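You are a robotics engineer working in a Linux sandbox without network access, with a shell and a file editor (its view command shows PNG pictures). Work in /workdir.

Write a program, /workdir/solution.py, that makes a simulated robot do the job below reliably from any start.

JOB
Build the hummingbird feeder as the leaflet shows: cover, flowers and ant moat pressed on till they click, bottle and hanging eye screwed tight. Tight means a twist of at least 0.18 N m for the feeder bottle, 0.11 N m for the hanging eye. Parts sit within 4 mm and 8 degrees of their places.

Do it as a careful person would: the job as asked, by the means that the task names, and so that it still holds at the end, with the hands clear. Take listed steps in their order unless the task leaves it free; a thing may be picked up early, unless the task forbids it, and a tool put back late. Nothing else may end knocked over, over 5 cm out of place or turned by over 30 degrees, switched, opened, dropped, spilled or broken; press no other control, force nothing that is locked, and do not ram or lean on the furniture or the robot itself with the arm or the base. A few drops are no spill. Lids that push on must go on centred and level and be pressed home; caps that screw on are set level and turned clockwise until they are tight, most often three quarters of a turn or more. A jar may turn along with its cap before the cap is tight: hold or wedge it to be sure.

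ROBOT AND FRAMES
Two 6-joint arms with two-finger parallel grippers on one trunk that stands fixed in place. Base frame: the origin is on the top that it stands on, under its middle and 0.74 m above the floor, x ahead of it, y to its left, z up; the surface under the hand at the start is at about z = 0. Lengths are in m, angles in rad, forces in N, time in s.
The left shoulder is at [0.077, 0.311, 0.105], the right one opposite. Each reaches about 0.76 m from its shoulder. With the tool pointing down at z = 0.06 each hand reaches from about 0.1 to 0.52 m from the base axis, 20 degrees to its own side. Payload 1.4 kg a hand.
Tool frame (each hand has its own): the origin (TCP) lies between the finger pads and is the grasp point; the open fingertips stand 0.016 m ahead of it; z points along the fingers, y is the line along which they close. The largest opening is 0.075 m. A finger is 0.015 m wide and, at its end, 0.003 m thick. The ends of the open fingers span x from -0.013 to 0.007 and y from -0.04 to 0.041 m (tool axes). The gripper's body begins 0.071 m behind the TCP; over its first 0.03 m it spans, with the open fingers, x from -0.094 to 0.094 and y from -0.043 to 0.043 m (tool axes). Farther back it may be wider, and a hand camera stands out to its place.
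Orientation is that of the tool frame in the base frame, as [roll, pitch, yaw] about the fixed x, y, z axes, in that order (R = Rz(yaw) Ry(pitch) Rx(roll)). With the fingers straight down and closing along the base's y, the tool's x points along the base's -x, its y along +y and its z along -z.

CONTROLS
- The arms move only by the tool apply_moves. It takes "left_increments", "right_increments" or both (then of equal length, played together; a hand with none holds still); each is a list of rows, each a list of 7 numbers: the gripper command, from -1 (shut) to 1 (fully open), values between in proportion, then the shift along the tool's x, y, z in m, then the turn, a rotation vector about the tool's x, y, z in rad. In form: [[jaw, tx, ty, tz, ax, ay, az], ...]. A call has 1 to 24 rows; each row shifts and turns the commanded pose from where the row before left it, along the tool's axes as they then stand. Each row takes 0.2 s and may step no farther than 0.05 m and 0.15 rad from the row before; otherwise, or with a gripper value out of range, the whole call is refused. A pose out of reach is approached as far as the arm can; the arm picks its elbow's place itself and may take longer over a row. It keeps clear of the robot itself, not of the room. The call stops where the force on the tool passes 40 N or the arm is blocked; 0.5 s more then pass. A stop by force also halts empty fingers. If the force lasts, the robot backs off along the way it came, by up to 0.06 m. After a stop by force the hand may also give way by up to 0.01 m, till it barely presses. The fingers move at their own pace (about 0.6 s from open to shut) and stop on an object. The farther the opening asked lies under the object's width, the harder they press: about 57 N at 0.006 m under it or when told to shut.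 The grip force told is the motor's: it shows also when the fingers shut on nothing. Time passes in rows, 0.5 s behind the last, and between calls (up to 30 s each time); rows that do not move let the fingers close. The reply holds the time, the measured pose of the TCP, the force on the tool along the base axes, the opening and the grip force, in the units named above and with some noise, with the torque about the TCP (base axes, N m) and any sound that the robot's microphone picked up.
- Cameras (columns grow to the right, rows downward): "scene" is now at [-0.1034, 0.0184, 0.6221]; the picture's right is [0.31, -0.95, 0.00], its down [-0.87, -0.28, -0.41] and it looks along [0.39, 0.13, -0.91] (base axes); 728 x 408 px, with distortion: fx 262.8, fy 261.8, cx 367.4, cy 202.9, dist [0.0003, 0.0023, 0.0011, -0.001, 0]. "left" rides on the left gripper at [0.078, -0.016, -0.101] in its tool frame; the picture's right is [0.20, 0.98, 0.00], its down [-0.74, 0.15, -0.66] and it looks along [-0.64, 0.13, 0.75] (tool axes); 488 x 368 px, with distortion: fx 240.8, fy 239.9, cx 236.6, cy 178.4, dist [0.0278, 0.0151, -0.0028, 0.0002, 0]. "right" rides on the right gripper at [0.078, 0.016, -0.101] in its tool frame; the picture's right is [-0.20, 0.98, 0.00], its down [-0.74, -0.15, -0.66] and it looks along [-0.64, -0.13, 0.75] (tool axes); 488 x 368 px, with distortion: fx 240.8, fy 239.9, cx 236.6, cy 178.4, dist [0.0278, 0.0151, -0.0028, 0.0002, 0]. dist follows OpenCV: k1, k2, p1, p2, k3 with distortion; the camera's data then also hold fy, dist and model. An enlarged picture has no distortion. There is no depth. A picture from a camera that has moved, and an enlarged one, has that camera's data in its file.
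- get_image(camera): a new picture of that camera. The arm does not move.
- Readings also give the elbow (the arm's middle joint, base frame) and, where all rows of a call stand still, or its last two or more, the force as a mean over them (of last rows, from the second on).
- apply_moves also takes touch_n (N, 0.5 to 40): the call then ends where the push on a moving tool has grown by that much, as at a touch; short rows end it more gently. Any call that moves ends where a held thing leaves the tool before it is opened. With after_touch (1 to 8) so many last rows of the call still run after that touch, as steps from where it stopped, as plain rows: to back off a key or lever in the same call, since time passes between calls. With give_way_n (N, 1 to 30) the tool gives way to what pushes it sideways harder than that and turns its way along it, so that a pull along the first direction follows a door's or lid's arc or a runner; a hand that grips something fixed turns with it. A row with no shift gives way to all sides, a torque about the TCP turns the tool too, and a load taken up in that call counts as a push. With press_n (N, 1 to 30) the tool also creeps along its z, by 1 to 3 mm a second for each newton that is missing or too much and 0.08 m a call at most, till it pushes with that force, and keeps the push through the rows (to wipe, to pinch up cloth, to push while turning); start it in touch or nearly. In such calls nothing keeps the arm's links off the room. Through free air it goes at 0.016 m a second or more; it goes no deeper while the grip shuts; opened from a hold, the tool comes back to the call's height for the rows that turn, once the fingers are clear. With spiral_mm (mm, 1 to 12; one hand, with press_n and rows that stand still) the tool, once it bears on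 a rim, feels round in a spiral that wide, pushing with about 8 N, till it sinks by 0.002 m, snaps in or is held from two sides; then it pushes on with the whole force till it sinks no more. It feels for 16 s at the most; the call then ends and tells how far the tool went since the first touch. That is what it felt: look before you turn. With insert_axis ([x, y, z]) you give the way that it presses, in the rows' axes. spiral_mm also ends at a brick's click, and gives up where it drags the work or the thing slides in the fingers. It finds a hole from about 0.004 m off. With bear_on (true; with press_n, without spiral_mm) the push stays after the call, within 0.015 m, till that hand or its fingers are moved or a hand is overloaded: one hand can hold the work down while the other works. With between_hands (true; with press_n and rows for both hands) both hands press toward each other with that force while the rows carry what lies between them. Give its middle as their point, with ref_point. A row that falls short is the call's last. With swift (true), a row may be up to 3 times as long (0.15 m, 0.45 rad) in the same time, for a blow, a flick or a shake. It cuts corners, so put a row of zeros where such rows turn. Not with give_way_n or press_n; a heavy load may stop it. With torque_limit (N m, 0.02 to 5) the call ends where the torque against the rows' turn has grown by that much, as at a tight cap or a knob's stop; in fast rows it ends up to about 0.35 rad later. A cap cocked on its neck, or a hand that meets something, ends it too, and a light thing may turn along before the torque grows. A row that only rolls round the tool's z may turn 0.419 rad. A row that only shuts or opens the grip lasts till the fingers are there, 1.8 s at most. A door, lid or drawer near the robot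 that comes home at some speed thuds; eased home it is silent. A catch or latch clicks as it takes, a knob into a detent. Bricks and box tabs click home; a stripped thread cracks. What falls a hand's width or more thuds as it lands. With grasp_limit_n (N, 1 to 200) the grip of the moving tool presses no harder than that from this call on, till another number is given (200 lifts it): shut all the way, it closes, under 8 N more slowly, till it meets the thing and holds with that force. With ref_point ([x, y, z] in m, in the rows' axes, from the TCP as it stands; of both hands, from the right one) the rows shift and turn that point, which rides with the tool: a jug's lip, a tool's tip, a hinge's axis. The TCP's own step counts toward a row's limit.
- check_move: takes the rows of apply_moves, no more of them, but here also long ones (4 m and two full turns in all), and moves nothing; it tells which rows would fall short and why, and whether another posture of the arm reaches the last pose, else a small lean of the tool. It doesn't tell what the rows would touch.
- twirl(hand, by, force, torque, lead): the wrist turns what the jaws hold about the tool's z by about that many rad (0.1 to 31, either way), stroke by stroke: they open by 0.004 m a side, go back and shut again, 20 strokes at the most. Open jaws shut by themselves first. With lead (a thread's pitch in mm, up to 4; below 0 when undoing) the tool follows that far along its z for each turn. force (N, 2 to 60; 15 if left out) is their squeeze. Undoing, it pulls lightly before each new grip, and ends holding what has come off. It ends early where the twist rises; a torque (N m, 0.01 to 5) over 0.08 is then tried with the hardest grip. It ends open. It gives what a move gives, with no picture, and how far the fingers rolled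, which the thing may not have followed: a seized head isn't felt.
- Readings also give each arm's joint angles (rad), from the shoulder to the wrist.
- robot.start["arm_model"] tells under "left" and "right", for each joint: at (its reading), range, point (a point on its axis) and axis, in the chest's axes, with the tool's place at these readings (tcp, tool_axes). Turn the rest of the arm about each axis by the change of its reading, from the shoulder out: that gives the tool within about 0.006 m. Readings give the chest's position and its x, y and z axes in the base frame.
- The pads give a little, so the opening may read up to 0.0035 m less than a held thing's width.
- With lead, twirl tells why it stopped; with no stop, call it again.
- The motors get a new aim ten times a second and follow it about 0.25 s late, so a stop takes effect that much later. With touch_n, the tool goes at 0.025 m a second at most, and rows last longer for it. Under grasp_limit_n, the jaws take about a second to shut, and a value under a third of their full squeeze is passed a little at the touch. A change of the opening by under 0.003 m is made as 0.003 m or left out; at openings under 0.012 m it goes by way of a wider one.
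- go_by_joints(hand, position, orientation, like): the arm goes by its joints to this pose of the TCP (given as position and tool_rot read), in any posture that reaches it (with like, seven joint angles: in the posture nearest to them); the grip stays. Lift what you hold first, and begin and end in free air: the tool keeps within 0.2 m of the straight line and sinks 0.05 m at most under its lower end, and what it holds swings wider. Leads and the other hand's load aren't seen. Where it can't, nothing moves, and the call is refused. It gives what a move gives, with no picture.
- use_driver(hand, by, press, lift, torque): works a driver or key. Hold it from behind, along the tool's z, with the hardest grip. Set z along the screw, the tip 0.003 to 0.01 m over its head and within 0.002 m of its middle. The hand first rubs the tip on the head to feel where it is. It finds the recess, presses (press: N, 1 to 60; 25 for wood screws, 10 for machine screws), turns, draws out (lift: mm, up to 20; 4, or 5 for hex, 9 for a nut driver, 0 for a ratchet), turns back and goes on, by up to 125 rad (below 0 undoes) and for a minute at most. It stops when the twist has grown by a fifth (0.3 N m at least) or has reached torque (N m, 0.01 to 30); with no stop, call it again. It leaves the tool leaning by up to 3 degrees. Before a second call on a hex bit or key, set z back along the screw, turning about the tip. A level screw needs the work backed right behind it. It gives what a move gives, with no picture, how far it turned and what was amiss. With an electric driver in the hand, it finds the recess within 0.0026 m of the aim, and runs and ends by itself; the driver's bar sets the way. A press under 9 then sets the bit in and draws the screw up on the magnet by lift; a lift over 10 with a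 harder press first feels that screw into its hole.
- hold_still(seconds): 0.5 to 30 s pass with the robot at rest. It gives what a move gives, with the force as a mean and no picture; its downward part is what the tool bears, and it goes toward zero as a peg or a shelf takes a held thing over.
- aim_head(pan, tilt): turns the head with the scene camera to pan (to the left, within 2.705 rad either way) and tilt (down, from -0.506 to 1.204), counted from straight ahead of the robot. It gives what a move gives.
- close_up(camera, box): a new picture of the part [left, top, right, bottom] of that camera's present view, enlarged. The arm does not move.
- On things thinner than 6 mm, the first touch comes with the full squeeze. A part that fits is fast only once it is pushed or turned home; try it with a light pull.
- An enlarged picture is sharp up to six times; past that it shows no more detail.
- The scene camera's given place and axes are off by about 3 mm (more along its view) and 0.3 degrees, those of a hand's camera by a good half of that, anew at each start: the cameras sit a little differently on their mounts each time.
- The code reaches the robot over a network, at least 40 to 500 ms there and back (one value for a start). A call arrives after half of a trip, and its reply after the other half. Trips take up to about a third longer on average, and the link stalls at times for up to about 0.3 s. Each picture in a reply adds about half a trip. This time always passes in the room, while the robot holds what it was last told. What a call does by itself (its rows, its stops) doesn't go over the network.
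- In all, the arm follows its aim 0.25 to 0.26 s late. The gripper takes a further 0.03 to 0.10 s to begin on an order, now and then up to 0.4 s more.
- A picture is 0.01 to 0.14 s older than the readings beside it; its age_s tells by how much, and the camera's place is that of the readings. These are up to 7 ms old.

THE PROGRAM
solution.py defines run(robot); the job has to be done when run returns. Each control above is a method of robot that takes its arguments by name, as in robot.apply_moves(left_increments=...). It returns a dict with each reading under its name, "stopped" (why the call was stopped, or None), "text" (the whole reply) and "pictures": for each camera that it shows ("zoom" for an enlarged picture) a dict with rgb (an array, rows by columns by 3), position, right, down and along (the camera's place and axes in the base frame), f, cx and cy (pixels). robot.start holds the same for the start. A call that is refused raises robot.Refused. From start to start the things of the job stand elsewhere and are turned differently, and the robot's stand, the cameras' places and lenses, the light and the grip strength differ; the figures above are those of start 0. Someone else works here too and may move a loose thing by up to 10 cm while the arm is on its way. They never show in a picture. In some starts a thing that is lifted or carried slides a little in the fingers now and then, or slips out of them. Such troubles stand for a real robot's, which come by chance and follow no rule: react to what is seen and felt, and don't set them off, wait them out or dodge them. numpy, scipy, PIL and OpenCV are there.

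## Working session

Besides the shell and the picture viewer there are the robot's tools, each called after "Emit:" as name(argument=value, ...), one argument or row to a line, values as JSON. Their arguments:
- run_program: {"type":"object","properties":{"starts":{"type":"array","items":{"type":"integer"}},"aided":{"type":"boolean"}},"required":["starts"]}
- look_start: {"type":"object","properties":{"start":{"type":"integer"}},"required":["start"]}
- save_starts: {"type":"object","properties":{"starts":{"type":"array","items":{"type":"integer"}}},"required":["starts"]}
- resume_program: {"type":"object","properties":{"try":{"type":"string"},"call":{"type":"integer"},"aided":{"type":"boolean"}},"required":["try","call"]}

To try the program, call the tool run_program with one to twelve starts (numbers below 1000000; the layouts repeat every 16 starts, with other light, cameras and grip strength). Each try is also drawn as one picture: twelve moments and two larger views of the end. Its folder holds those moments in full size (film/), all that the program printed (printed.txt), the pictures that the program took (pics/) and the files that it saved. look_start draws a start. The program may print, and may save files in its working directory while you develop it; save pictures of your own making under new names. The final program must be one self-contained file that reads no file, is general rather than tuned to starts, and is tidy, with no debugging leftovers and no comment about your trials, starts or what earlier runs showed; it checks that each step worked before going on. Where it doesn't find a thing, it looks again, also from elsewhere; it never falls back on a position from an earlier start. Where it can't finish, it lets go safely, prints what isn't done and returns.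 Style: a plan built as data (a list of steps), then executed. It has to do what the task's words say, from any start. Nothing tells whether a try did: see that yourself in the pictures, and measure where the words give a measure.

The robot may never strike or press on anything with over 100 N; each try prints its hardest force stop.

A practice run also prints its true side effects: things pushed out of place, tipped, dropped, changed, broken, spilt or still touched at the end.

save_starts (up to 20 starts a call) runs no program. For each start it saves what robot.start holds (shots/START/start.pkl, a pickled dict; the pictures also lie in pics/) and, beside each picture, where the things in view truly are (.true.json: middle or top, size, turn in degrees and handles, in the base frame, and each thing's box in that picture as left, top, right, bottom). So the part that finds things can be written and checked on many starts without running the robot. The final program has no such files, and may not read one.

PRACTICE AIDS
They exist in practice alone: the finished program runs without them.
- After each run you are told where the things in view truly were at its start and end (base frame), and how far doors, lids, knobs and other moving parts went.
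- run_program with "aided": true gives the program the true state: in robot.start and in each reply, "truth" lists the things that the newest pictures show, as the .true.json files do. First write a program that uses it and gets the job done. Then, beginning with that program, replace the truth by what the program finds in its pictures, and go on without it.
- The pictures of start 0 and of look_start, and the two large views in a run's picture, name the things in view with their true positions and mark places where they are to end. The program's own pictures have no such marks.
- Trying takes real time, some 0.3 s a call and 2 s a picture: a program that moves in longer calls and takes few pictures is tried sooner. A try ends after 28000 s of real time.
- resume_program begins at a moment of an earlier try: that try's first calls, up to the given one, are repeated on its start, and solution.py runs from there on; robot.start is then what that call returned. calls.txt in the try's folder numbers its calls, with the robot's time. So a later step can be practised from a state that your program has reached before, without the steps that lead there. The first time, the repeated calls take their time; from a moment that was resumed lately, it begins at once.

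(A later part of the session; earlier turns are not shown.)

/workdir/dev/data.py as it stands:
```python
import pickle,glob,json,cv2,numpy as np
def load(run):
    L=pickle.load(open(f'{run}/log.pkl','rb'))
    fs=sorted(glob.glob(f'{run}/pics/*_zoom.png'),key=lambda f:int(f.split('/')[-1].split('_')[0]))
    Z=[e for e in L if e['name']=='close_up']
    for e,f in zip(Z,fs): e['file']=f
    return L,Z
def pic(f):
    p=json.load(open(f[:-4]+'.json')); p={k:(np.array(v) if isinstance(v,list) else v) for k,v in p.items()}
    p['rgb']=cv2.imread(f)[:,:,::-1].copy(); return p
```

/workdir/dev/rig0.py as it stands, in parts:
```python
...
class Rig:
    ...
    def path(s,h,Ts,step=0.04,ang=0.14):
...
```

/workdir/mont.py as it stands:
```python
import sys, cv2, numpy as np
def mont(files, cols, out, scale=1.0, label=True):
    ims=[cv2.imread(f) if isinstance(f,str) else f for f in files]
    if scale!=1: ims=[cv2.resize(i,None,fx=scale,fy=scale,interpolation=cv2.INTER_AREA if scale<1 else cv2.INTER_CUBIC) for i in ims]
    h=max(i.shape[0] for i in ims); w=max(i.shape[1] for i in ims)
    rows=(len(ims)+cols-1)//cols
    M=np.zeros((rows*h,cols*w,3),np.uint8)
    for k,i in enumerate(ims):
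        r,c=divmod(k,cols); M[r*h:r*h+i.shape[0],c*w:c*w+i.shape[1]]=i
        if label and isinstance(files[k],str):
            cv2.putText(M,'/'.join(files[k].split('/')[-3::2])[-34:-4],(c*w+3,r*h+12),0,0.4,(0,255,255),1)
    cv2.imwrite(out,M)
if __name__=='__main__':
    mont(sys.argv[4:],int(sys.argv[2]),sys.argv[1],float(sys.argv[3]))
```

View /workdir/tmp/a.png

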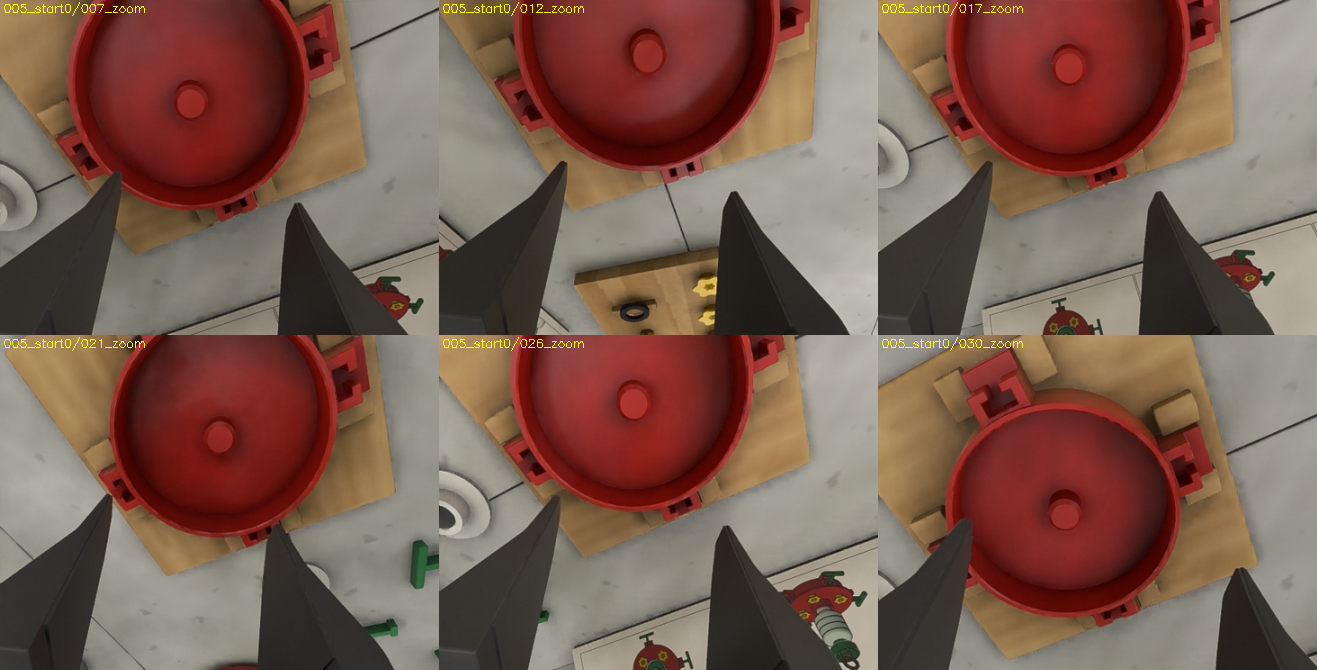

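View /workdir/tmp/b.png

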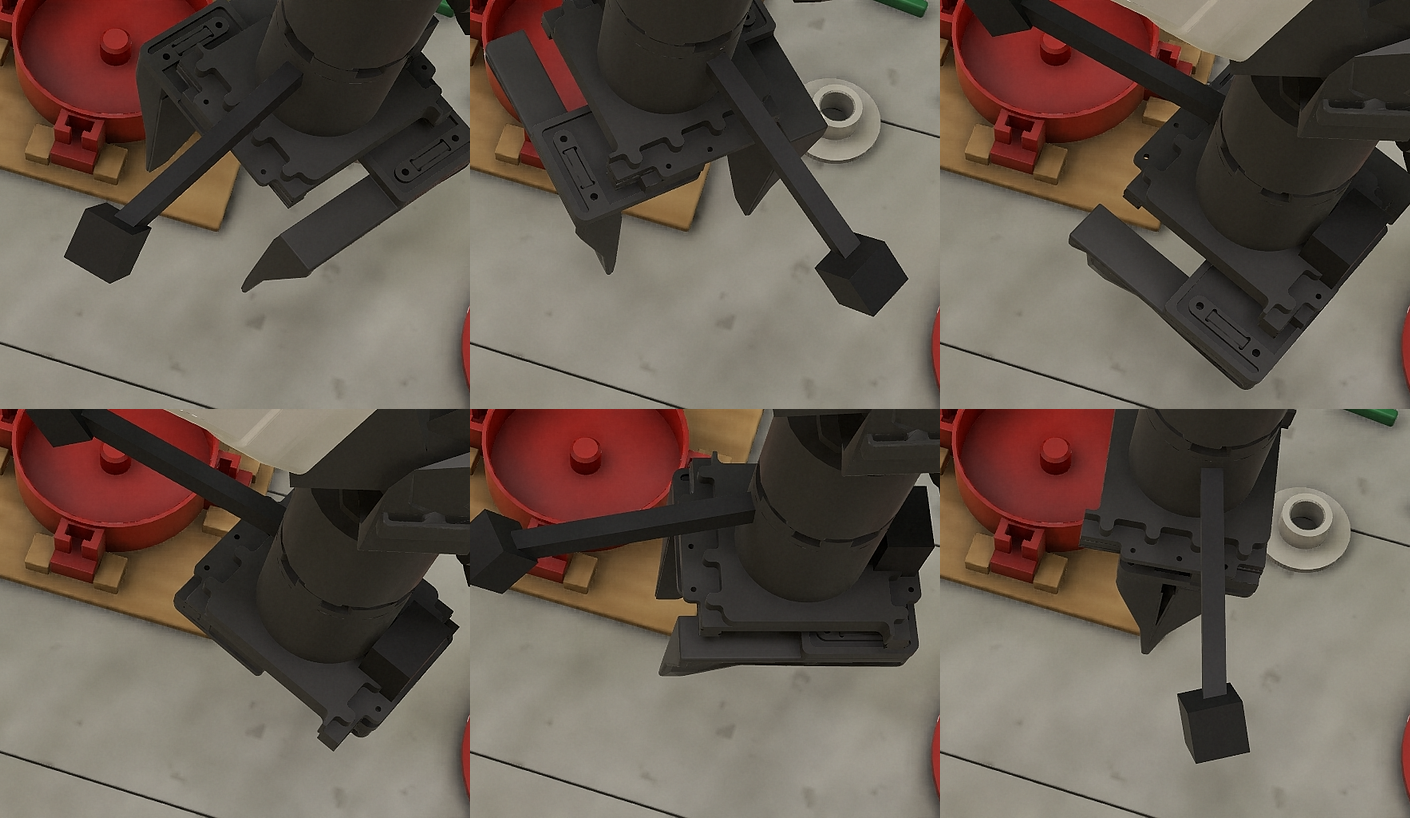

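View /workdir/tmp/c.png

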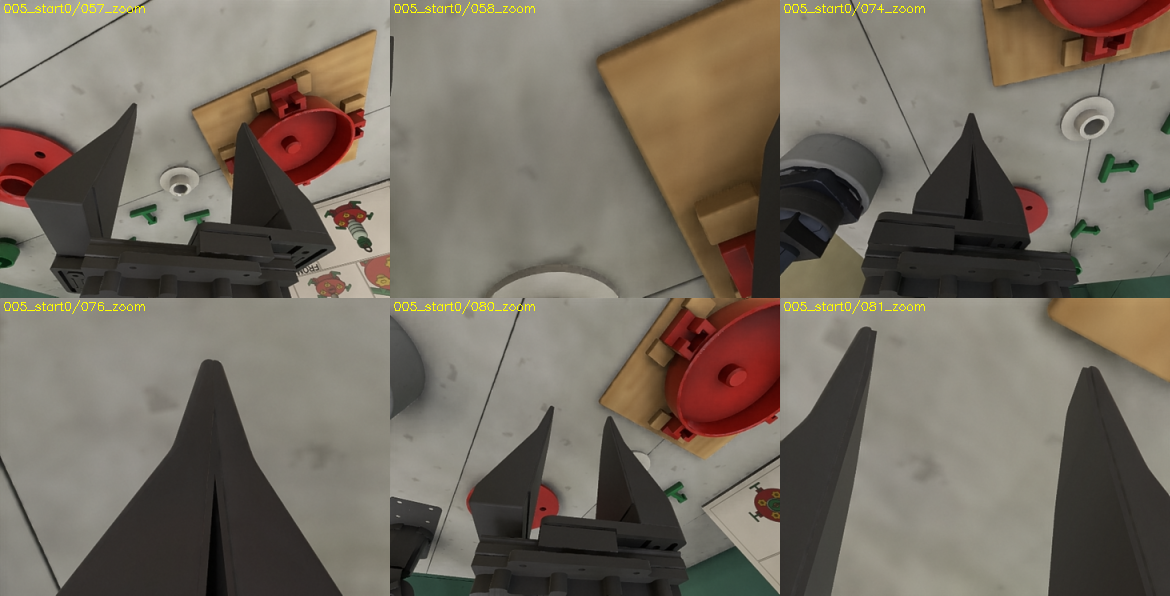

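View /workdir/tmp/d.png

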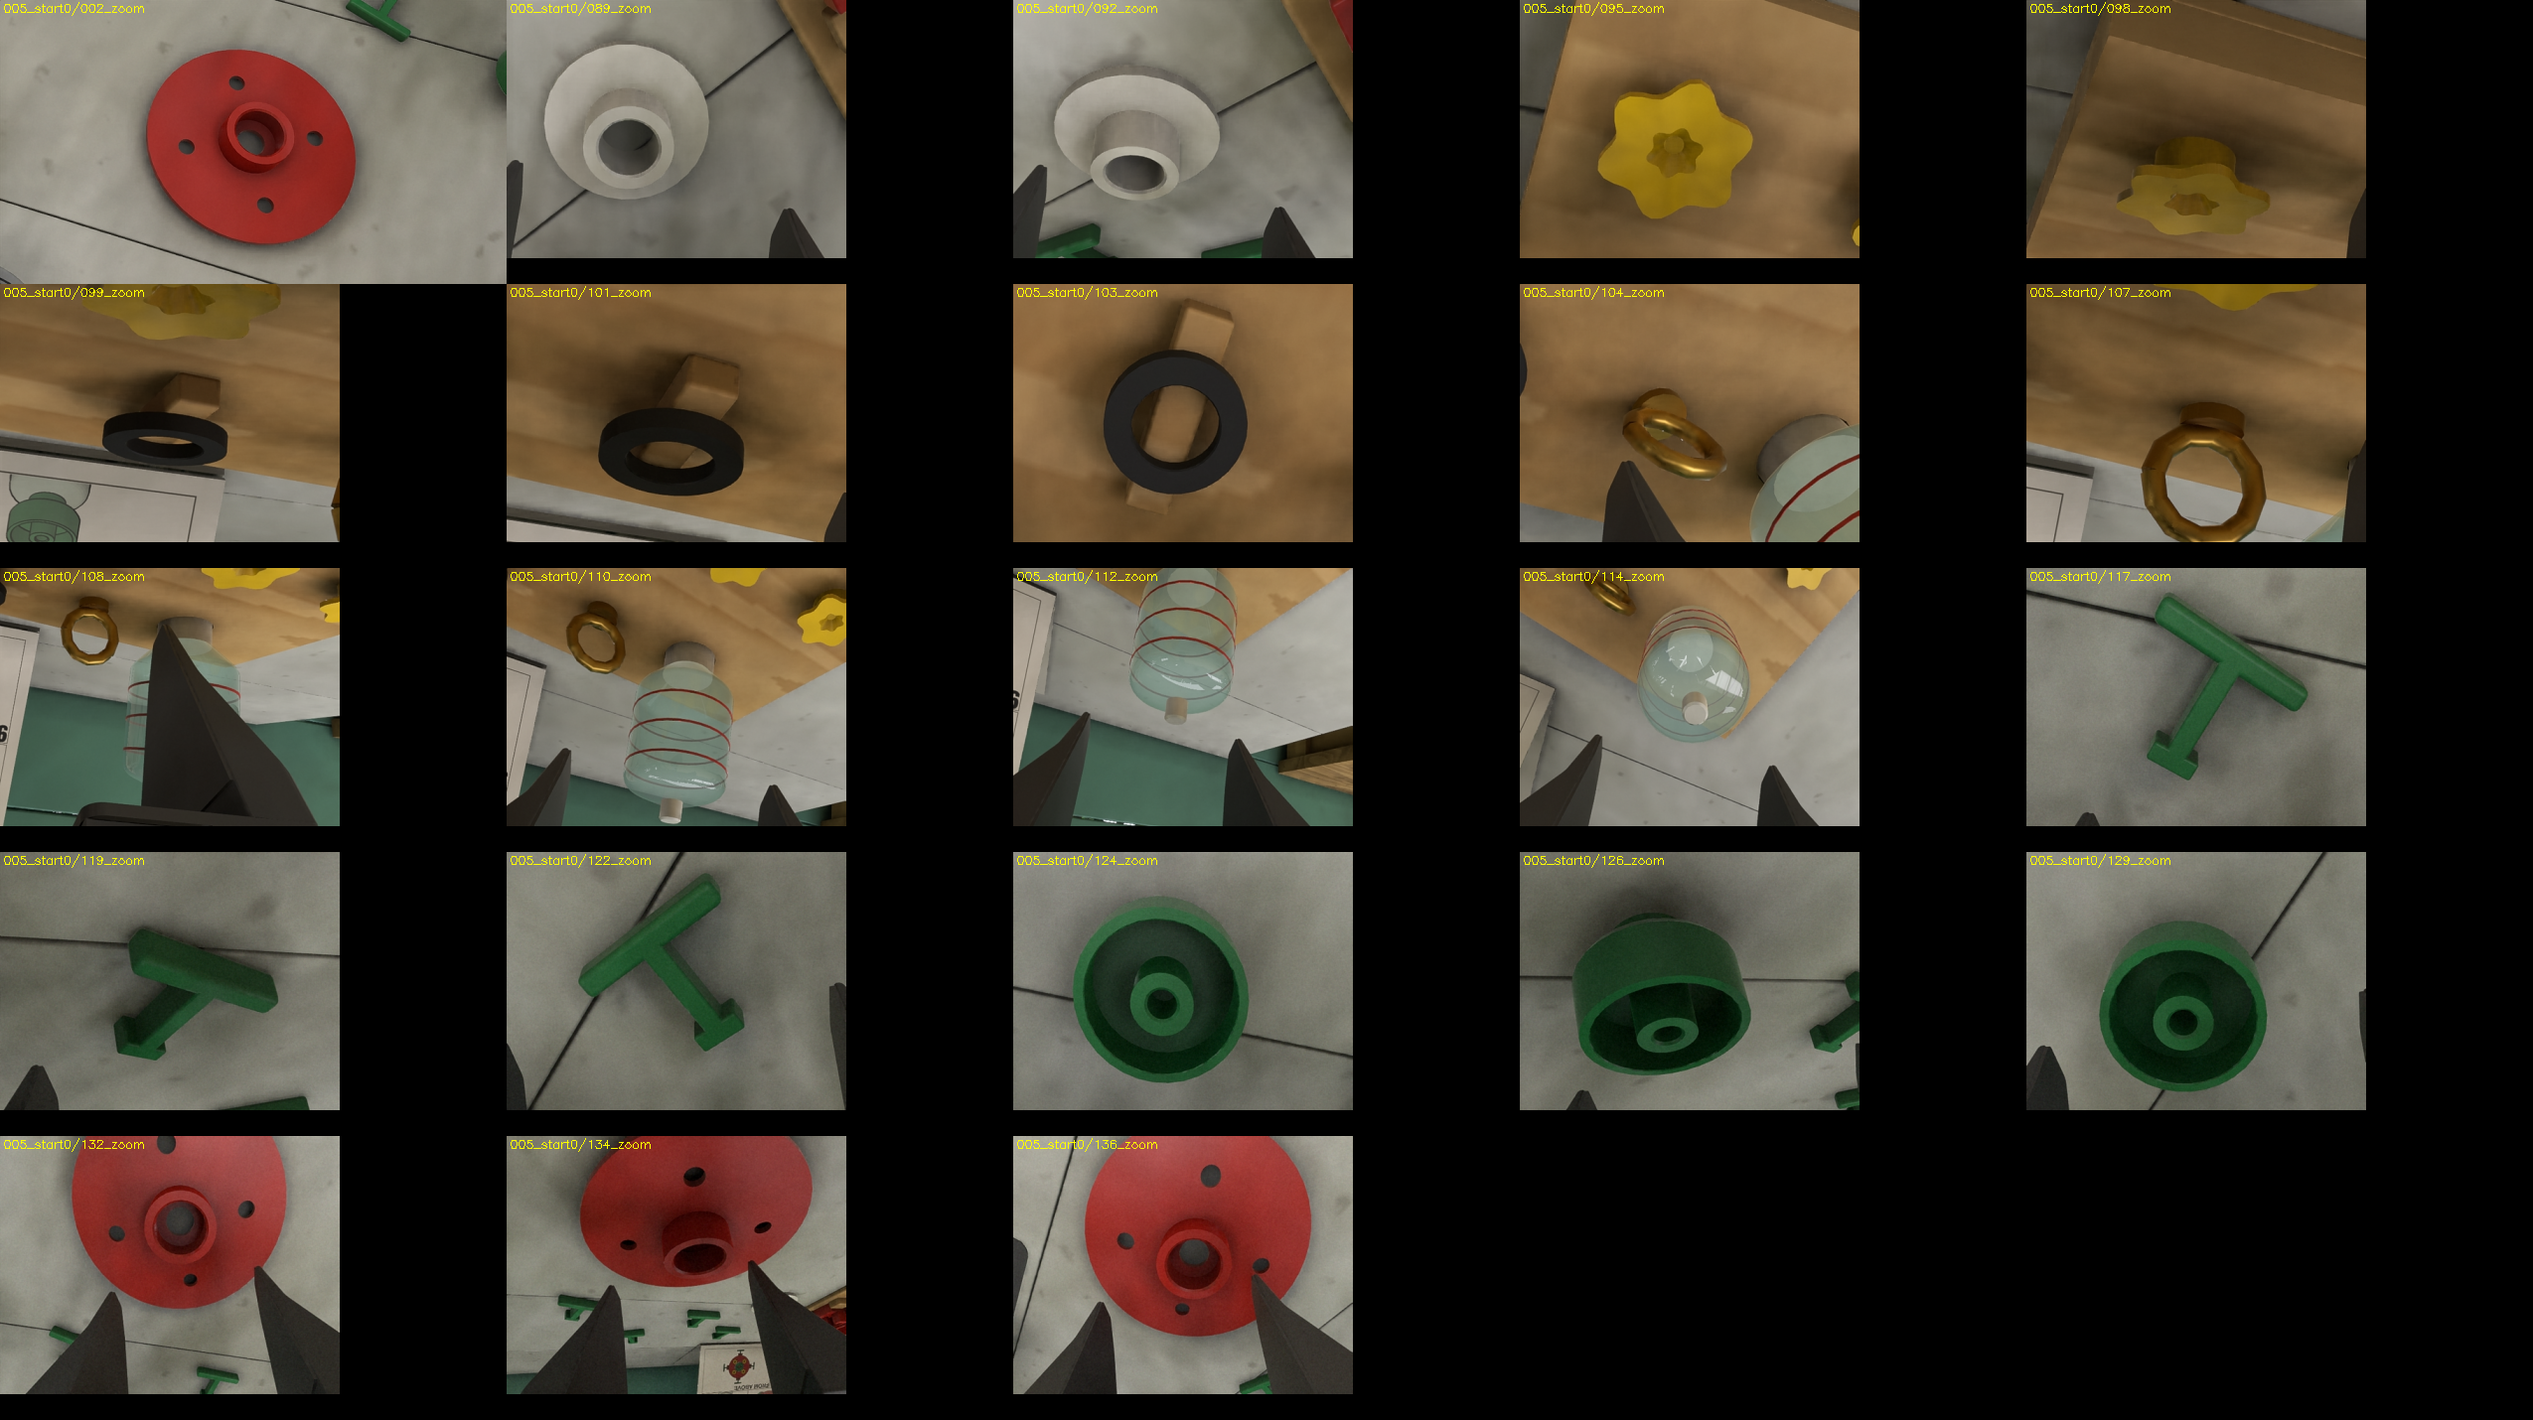

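```bash
cd /workdir && mkdir -p src && cat > src/a_geometry.py <<'EOF'
import itertools
from dataclasses import dataclass, field

import cv2
import numpy as np
from scipy.optimize import least_squares
from scipy.spatial import ConvexHull
from scipy.spatial.transform import Rotation

MM = 0.001
DEG = np.pi / 180
UP = np.array([0.0, 0.0, 1.0])


# --------------------------------------------------------------------------------------
# Rigid motions
# --------------------------------------------------------------------------------------

def rot(vector):
    return cv2.Rodrigues(np.asarray(vector, float))[0]


def rotvec(matrix):
    return Rotation.from_matrix(matrix[:3, :3]).as_rotvec()


def pose(place=(0, 0, 0), turn=None):
    T = np.eye(4)
    T[:3, 3] = place
    if turn is not None:
        T[:3, :3] = turn[:3, :3] if np.ndim(turn) == 2 else rot(turn)
    return T


def spin(angle):
    return pose(turn=[0, 0, angle])


def inv(T):
    return pose(-T[:3, :3].T @ T[:3, 3], T[:3, :3].T)


def apply(T, points):
    return np.asarray(points, float) @ T[:3, :3].T + T[:3, 3]


def nudge(T, step):
    """T shifted by step[:3] and turned about its own origin by step[3:], in its parent's axes."""
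    return pose(T[:3, 3] + step[:3], rot(step[3:]) @ T[:3, :3])


def gap(A, B):
    """The step for which nudge(A, step) is B."""
    return np.r_[B[:3, 3] - A[:3, 3], rotvec(B[:3, :3] @ A[:3, :3].T)]


def raised(T, height):
    return pose(UP * height) @ T


def skew(v):
    return np.array([[0, -v[2], v[1]], [v[2], 0, -v[0]], [-v[1], v[0], 0.0]])


def norm(v):
    return np.linalg.norm(v, axis=-1)


def unit(v):
    v = np.asarray(v, float)
    return v / np.maximum(norm(v), 1e-12)[..., None]


def wrap(angle, period=2 * np.pi):
    return (angle + period / 2) % period - period / 2


def heading(T):
    return np.arctan2(T[1, 0] - T[0, 1], T[0, 0] + T[1, 1])


def lean(T):
    return np.arccos(np.clip(T[2, 2], -1, 1))


def around(count, phase=0.0):
    a = phase + 2 * np.pi * np.arange(count) / count
    return np.c_[np.cos(a), np.sin(a), np.zeros(count)]


# --------------------------------------------------------------------------------------
# Shapes: the edges that a thing shows, and the solids that hide edges behind them
# --------------------------------------------------------------------------------------

class Shape:
    """Built in millimetres, used in metres. An edge sample is a point, its tangent, the normals
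    of the two faces that meet there, the radius of its rounding and whether it is a crease."""

    def __init__(self, spacing=1.0):
        self.spacing = spacing
        self.edges = np.zeros((0, 14))
        self.lathes = []
        self.triangles = np.zeros((0, 3, 3))

    def _add(self, frame, points, tangent, first, second, rounding, crease):
        R = frame[:3, :3]
        columns = [apply(frame, points) * MM]
        columns += [np.broadcast_to(v, points.shape) @ R.T for v in (tangent, first, second)]
        columns += [np.full((len(points), 1), float(v)) for v in (rounding * MM, crease)]
        self.edges = np.vstack([self.edges, np.hstack(columns)])
        low, high = self.edges[:, :3].min(0), self.edges[:, :3].max(0)
        self.centre = (low + high) / 2
        self.radius = (norm(self.edges[:, :3] - self.centre) + self.edges[:, 12]).max()

    def line(self, a, b, first, second, rounding=0.0, crease=True, frame=np.eye(4)):
        a, b = np.asarray(a, float), np.asarray(b, float)
        count = int(norm(b - a) / self.spacing + 0.713)
        if count:
            along = (np.arange(count)[:, None] + 0.5) / count
            self._add(frame, a + along * (b - a), unit(b - a), first, second, rounding, crease)
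        return self

    def circle(self, radius, z, first=(0, 1), second=(0, 1), crease=True, frame=np.eye(4)):
        out = around(int(2 * np.pi * radius / self.spacing) + 6)
        self._add(frame, out * radius + UP * z, np.cross(UP, out), out * first[0] + UP * first[1],
                  out * second[0] + UP * second[1], 0, crease)
        return self

    def lathe(self, profile, opaque=True, frame=np.eye(4)):
        """A solid of revolution; the (radius, z) profile runs anticlockwise."""
        corners = np.array(profile, float)
        ends = np.roll(corners, -1, 0)
        normals = unit((ends - corners)[:, ::-1] * [1, -1])
        out, before, after = around(120), around(120, -np.pi / 120), around(120, np.pi / 120)
        for i, (a, b, n) in enumerate(zip(corners, ends, normals)):
            if a[0] > 0:
                self.circle(*a, normals[i - 1], n, normals[i - 1] @ n < 0.85, frame)
            count = int(abs(b[1] - a[1]) / self.spacing + 0.213)
            for k in range(count if a[0] + b[0] > 0 else 0):
                r, z = a + (b - a) * (k + 0.5) / count
                self._add(frame, out * r + UP * z, UP * n[0] - out * n[1],
                          before * n[0] + UP * n[1], after * n[0] + UP * n[1], 0, False)
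        if opaque:
            self.lathes.append((inv(pose(frame[:3, 3] * MM, frame)), corners * MM, ends * MM))
        return self

    def prism(self, outline, bottom, top, rounding=0.0, frame=np.eye(4), opaque=True):
        """An upright solid over an anticlockwise outline, grown all round by its rounding."""
        low = np.c_[np.array(outline, float), np.full(len(outline), float(bottom))]
        high = low + UP * (top - bottom)
        normals = unit(np.cross(np.roll(low, -1, 0) - low, UP))
        for i, n in enumerate(normals):
            j = (i + 1) % len(low)
            self.line(low[i], low[j], n, -UP, rounding, not rounding, frame)
            self.line(high[i], high[j], n, UP, rounding, not rounding, frame)
            crease = not rounding and normals[i - 1] @ n < 0.5
            self.line(low[i], high[i], normals[i - 1], n, rounding, crease, frame)
        return self.hull(np.vstack([low, high]), frame) if opaque else self

    def box(self, x, y, z, rounding=0.0, frame=np.eye(4)):
        (x0, x1), (y0, y1), (z0, z1) = [(min(v) + rounding, max(v) - rounding) for v in (x, y, z)]
        self.prism([(x0, y0), (x1, y0), (x1, y1), (x0, y1)], z0, z1, rounding, frame, opaque=False)
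        return self.block(*[(min(v) + 0.3 * rounding, max(v) - 0.3 * rounding) for v in (x, y, z)], frame)

    def block(self, x, y, z, frame=np.eye(4)):
        return self.hull(list(itertools.product(x, y, z)), frame)

    def hull(self, points, frame=np.eye(4)):
        """A convex solid that hides things but has no edges of its own."""
        points = apply(frame, points) * MM
        self.triangles = np.vstack([self.triangles, points[ConvexHull(points).simplices]])
        return self

    def outline(self, eye, rows=None):
        """The edges that face an eye: their rows, points, tangents, outward directions and
        whether they lie on the silhouette."""
        e = self.edges
        sight = eye - e[:, :3]
        front1, front2 = (e[:, 6:9] * sight).sum(1) > 0, (e[:, 9:12] * sight).sum(1) > 0
        limb = front1 != front2
        if rows is None:
            rows = np.flatnonzero(limb | ((e[:, 13] > 0) & front1))
        e, limb = e[rows], limb[rows]
        out = unit(e[:, 6:9] + e[:, 9:12])
        side = unit(np.cross(e[:, 3:6], sight[rows]))
        side *= np.sign((side * out).sum(1))[:, None]
        out = np.where(limb[:, None], side, out)
        return rows, e[:, :3] + out * e[:, 12:13], e[:, 3:6], out, limb

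    def hides(self, eye, points):
        """Whether the solids lie between the eye and each point."""
        hidden = np.zeros(len(points), bool)
        ray = points - eye
        reach = np.clip(ray @ (self.centre - eye) / (ray * ray).sum(1), 0, 1)
        near = np.flatnonzero(norm(eye + ray * reach[:, None] - self.centre) < self.radius + 2 * MM)
        if not len(near):
            return hidden
        with np.errstate(divide="ignore", invalid="ignore"):
            for frame, a, b in self.lathes:
                hidden[near] |= self._meets_lathe(apply(frame, eye), ray[near] @ frame[:3, :3].T, a, b)
            if len(self.triangles):
                hidden[near] |= self._meets_triangles(eye, ray[near])
        return hidden

    @staticmethod
    def _meets_lathe(eye, ray, starts, ends):
        dd, de, ee = (ray[:, :2] ** 2).sum(1), ray[:, :2] @ eye[:2], eye[:2] @ eye[:2]
        met = np.zeros(len(ray), bool)
        for (r0, z0), (r1, z1) in zip(starts, ends):
            if abs(z1 - z0) < 1e-5:
                t = (z0 - eye[2]) / ray[:, 2]
                rr = ee + 2 * t * de + t * t * dd
                met |= (t > 0) & (t < 1) & ((rr - r0 * r0) * (rr - r1 * r1) < 0)
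            elif r0 + r1 > 0:
                slope = (r1 - r0) / (z1 - z0)
                u, v = r0 + slope * (eye[2] - z0), slope * ray[:, 2]
                a, b = dd - v * v, de - u * v
                root = np.sqrt(b * b - a * (ee - u * u))
                for t in ((-b - root) / a, (-b + root) / a):
                    z = eye[2] + t * ray[:, 2]
                    met |= (t > 0) & (t < 1) & ((z - z0) * (z - z1) < 0)
        return met

    def _meets_triangles(self, eye, ray):
        a = self.triangles[:, 0]
        e1, e2, s = self.triangles[:, 1] - a, self.triangles[:, 2] - a, eye - a
        n = np.cross(e1, e2)
        det = -ray @ n.T
        u, v, t = ray @ np.cross(e2, s).T / det, ray @ np.cross(s, e1).T / det, (s * n).sum(1) / det
        return ((u >= 0) & (v >= 0) & (u + v <= 1) & (t > 0) & (t < 1)).any(1)

EOF
cat > src/c_vision.py <<'EOF'
from a_geometry import *  # BUILD


# --------------------------------------------------------------------------------------
# Pictures, and fitting shapes to their edges
# --------------------------------------------------------------------------------------

@dataclass
class Fit:
    """A thing's pose in a camera's frame, and how well the picture bears it out."""
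    pose: np.ndarray
    information: np.ndarray
    pull: np.ndarray
    support: float
    count: int


class Picture:
    """An enlarged picture, which has no distortion."""

    def __init__(self, data):
        self.rgb = np.ascontiguousarray(data["rgb"], np.uint8)
        self.image = self.rgb.astype(np.float32)
        self.height, self.width = self.rgb.shape[:2]
        self.f = float(data["f"])
        self.middle = np.array([data["cx"], data["cy"]], float) + PIXEL_SHIFT
        axes = np.array([data["right"], data["down"], data["along"]], float).T
        self.told = pose(data["position"], Rotation.from_matrix(axes).as_matrix())
        self.tone = cv2.GaussianBlur(np.log(self.image + 25), (0, 0), 0.8)

    def project(self, points):
        return points[..., :2] / points[..., 2:] * self.f + self.middle

    def rays(self, pixels):
        flat = (np.asarray(pixels, float) - self.middle) / self.f
        return np.concatenate([flat, np.ones_like(flat[..., :1])], -1)

    def contains(self, pixels, margin=3):
        return ((pixels > margin) & (pixels < [self.width - 1 - margin, self.height - 1 - margin])).all(-1)

    @staticmethod
    def sample(image, pixels):
        return cv2.remap(image, np.asarray(pixels, np.float32), None, cv2.INTER_LINEAR,
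                         borderMode=cv2.BORDER_REPLICATE)

    def visible_edges(self, shape, T, blockers, apart=2.5):
        """Rows, points, tangents, outward directions (in the shape's frame) and silhouette flags of
        the edges in view; blockers are (shape, pose) pairs in the camera's frame."""
        found = shape.outline(inv(T)[:3, 3])
        points = apply(T, found[1])
        pixels = self.project(points)
        keep = np.flatnonzero((points[:, 2] > 0.02) & self.contains(pixels))
        cells = np.floor(pixels[keep] / apart) @ [1, 4096]
        keep = keep[np.unique(cells, return_index=True)[1]]
        lifted = apply(T, found[1] + found[3] * 0.15 * MM)
        for other, at in [(shape, T), *blockers]:
            if len(keep):
                back = inv(at)
                keep = keep[~other.hides(back[:3, 3], apply(back, lifted[keep]))]
        return [v[keep] for v in found]

    def trace(self, T, points, tangents, out):
        """Pixels and outward normals of edge samples, and how each moves along its normal with T."""
        p = apply(T, points)
        plane = np.cross(p, tangents @ T[:3, :3].T)
        plane *= np.where((plane * (out @ T[:3, :3].T)).sum(1) < 0, -1, 1)[:, None]
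        plane /= np.maximum(norm(plane[:, :2]), 1e-9)[:, None]
        shift = plane * self.f / p[:, 2:]
        return self.project(p), plane[:, :2], np.hstack([shift, np.cross(p - T[:3, 3], shift)])

    def crossings(self, pixels, normals, reach, keep=4):
        """Offsets and strengths of the clearest edges along each normal."""
        steps = np.arange(-reach - 2, reach + 3)
        line = pixels[:, None] + normals[:, None] * steps[:, None]
        across = normals[:, None, ::-1] * [1, -1]
        profile = sum(self.sample(self.tone, line + across * k) for k in (-1.5, 0, 1.5)) / 3
        slope = norm(profile[:, 2:] - profile[:, :-2]) / 2
        left, mid, right = slope[:, :-2], slope[:, 1:-1], slope[:, 2:]
        floor = max(0.012, 2.5 * np.percentile(slope, 30))
        strength = np.where((mid > left) & (mid >= right) & (mid > floor), mid, 0)
        offsets = steps[2:-2] + (right - left) / np.maximum(4 * mid - 2 * left - 2 * right, 1e-9)
        best = np.argsort(-strength, 1)[:, :keep]
        strength = np.take_along_axis(strength, best, 1)
        offsets = np.where(strength > 0, np.take_along_axis(offsets, best, 1), 1e3)
        return offsets, strength ** 2 / (strength ** 2 + (2.5 * floor) ** 2)

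    def best_shift(self, pixels, normals, reach):
        """The shift, within reach, that lays edge samples best on the picture's edges, and its score."""
        step = max(1.0, reach / 14)
        tone = cv2.GaussianBlur(self.tone, (0, 0), 0.6 * step)
        gx, gy = [cv2.Sobel(tone, cv2.CV_32F, *d, scale=step / 8) for d in ((1, 0), (0, 1))]
        tensor = np.dstack([(gx * gx).sum(2), (gx * gy).sum(2), (gy * gy).sum(2)])
        tensor /= (tensor[..., 0] + tensor[..., 2] + 0.06 ** 2)[..., None]
        some = slice(None, None, len(pixels) // 400 + 1)
        pixels, (nx, ny) = pixels[some], normals[some].T
        ticks = np.arange(-round(reach / step), round(reach / step) + 1) * step
        shifts = np.array(list(itertools.product(ticks, ticks)))
        seen = cv2.remap(tensor, (shifts[:, None] + pixels).astype(np.float32), None, cv2.INTER_LINEAR)
        score = (seen * np.c_[nx * nx - ny * ny, 4 * nx * ny, ny * ny - nx * nx]).sum(2).clip(0).mean(1)
        best = np.argmax(score * (1 - 0.1 * (norm(shifts) / reach) ** 2))
        return shifts[best], score[best]

    def fit(self, shape, expected, spread, blockers=(), reach=0.0, start=None):
        """Fit a shape's pose in the camera's frame. spread is the covariance of the expected pose;
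        the shape is first sought within reach (m) across the view."""
        T = expected if start is None else start
        stiffness = np.linalg.inv(spread)
        nothing = Fit(T, np.zeros((6, 6)), np.zeros(6), 0.0, 0)
        depth = apply(T, shape.centre)[2]
        if depth < 0.03:
            return nothing
        if reach:
            edges = self.visible_edges(shape, T, blockers)
            if len(edges[0]) < 12:
                return nothing
            shift, _ = self.best_shift(*self.trace(T, *edges[1:4])[:2], max(3.0, reach * self.f / depth))
            across = np.c_[np.eye(2), -apply(T, shape.centre)[:2] / depth]
            across = across @ np.c_[np.eye(3), -skew(T[:3, :3] @ shape.centre)]
            gain = spread @ across.T @ np.linalg.inv(across @ spread @ across.T)
            T = nudge(T, gain @ shift * depth / self.f)
        for scale in (5.0, 3.5, 2.2, 1.4, 1.0, 0.8):
            if scale in (5.0, 2.2, 1.0):
                edges = self.visible_edges(shape, T, blockers)
                if len(edges[0]) < 12:
                    return nothing
            pixels, normals, J = self.trace(T, *edges[1:4])
            offsets, strength = self.crossings(pixels, normals, int(2.5 * scale + 1))
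            trust = min(1.0, 60 / len(J)) / (0.5 * scale) ** 2
            step, back = np.zeros(6), gap(T, expected)
            for _ in range(5):
                likely = strength * np.exp(-0.5 * ((offsets - (J @ step)[:, None]) / scale) ** 2)
                share = likely / (likely.sum(1, keepdims=True) + 0.3)
                information = (J.T * share.sum(1)) @ J * trust
                pull = J.T @ (share * offsets).sum(1) * trust
                step = np.linalg.solve(information + stiffness, pull + stiffness @ back)
            T = nudge(T, step)
        support = (np.abs(offsets - (J @ step)[:, None]).min(1) < 1.0).mean()
        return Fit(T, information, pull - information @ step, support, len(J))


PIXEL_SHIFT = 0.0
EOF
cat > dev/viz.py <<'EOF'
import sys;sys.path[:0]=['/workdir/src','/workdir/dev','/workdir']
from c_vision import *
from data import *
from mont import mont
np.set_printoptions(precision=2,suppress=True,linewidth=200)
def overlay(P,items,blockers=(),s=2,crop=True,gain=1.0):
    im=cv2.resize(np.clip(P.rgb[:,:,::-1]*gain,0,255).astype(np.uint8),None,fx=s,fy=s,interpolation=cv2.INTER_CUBIC);al=[]
    for i,(sh,T) in enumerate(items):
        e=P.visible_edges(sh,T,[x for j,x in enumerate(items) if j!=i]+list(blockers))
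        px=(P.project(apply(T,e[1]))+0.5)*s-0.5;al.append(px)
        for p,l in zip(px,e[4]): cv2.circle(im,(int(p[0]*16),int(p[1]*16)),10,(0,255,255) if l else (255,255,0),-1,cv2.LINE_AA,4)
    al=np.vstack(al)
    if crop and len(al):
        lo=np.maximum(al.min(0)-20,0).astype(int);hi=(al.max(0)+20).astype(int);im=im[lo[1]:hi[1],lo[0]:hi[0]]
    return im
def ortho(P,T,z,half,res=0.0002,c=(0,0),grid=0.005):
    n=int(half/res);x,y=np.meshgrid(c[0]+np.arange(-n,n)*res,c[1]-np.arange(-n,n)*res)
    im=P.sample(P.rgb[:,:,::-1].copy(),P.project(apply(T,np.dstack([x,y,0*x+z]))))
    m=(np.abs(wrap(x,grid))<res*.51)&(np.abs(wrap(y,grid))<res*1.6)|(np.abs(wrap(y,grid))<res*.51)&(np.abs(wrap(x,grid))<res*1.6)
    im[m]=(255,255,0);return im
EOF
cat > dev/models0.py <<'EOF'
from viz import *
def dish(p):
    s=Shape(1.5).lathe([(0,0),(p['R'],0),(p['R'],p['H']),(p['Ri']+p['c'],p['H']),(p['Ri'],p['H']-p['c']),(p['Ri'],p['fl']),(p['rp'],p['fl']),(p['rp'],p['hp']-p['cp']),(p['rp']-p['cp'],p['hp']),(0,p['hp'])])
    for k in range(4):
        F=spin(k*np.pi/2);w,ws,wn,x0,x1,x2=p['w'],p['ws'],p['wn'],p['x0'],p['x1'],p['x2']
        s.box((56,78),(-p['wl'],p['wl']),(0,p['hl']),frame=F)
        s.prism([(56,-w),(x2,-w),(x2,-wn),(x1,-wn),(x1,-ws),(x0,-ws),(x0,ws),(x1,ws),(x1,wn),(x2,wn),(x2,w),(56,w)],p['hl'],p['hb'],frame=F,opaque=False)
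        for g in (1,-1):
            s.block((56,x2),(g*ws,g*w),(0,p['hb']),F).block((x1,x2),(g*wn,g*w),(0,p['hb']),F)
    return s
DISH=dict(R=58,Ri=55,H=28,c=0.8,fl=3,rp=8.5,hp=17,cp=1.5,w=12.5,wl=12.5,ws=8.5,wn=3.5,x0=58.3,x1=65,x2=68,hl=12,hb=24)
EOF
cat > tmp/a.py <<'EOF'
import sys;sys.path[:0]=['/workdir/dev']
from models0 import *
L,Z=load('runs/005_start0')
P=Picture(pic('runs/003_start0/pics/010_zoom.png'))
W=pose([0.288,0.15,0.006]);sh=dish(DISH)
S=np.diag([0.005]*3+[0.01]*3)**2
import time;t=time.time()
f=P.fit(sh,inv(P.told)@W,S,reach=0.01);print(time.time()-t,f.support,f.count,gap(W,P.told@f.pose)*1e3)
P2=Picture(pic('runs/005_start0/pics/030_zoom.png'))
f2=P2.fit(sh,inv(P2.told)@W,np.diag([0.01]*3+[0.06]*3)**2,reach=0.025);print(f2.support,f2.count,gap(W,P2.told@f2.pose)*1e3)
mont([overlay(P,[(sh,f.pose)]),overlay(P2,[(sh,f2.pose)])],2,'tmp/a.png')
EOF
python3 tmp/a.py
```

```text
0.1319291591644287 0.6935933147632312 1436 [  6.82  -1.13  -5.81   0.88 -12.    -5.15]
0.5738278516445067 1429 [  0.66 -20.    -3.58 -69.05 -25.38   9.73]
```

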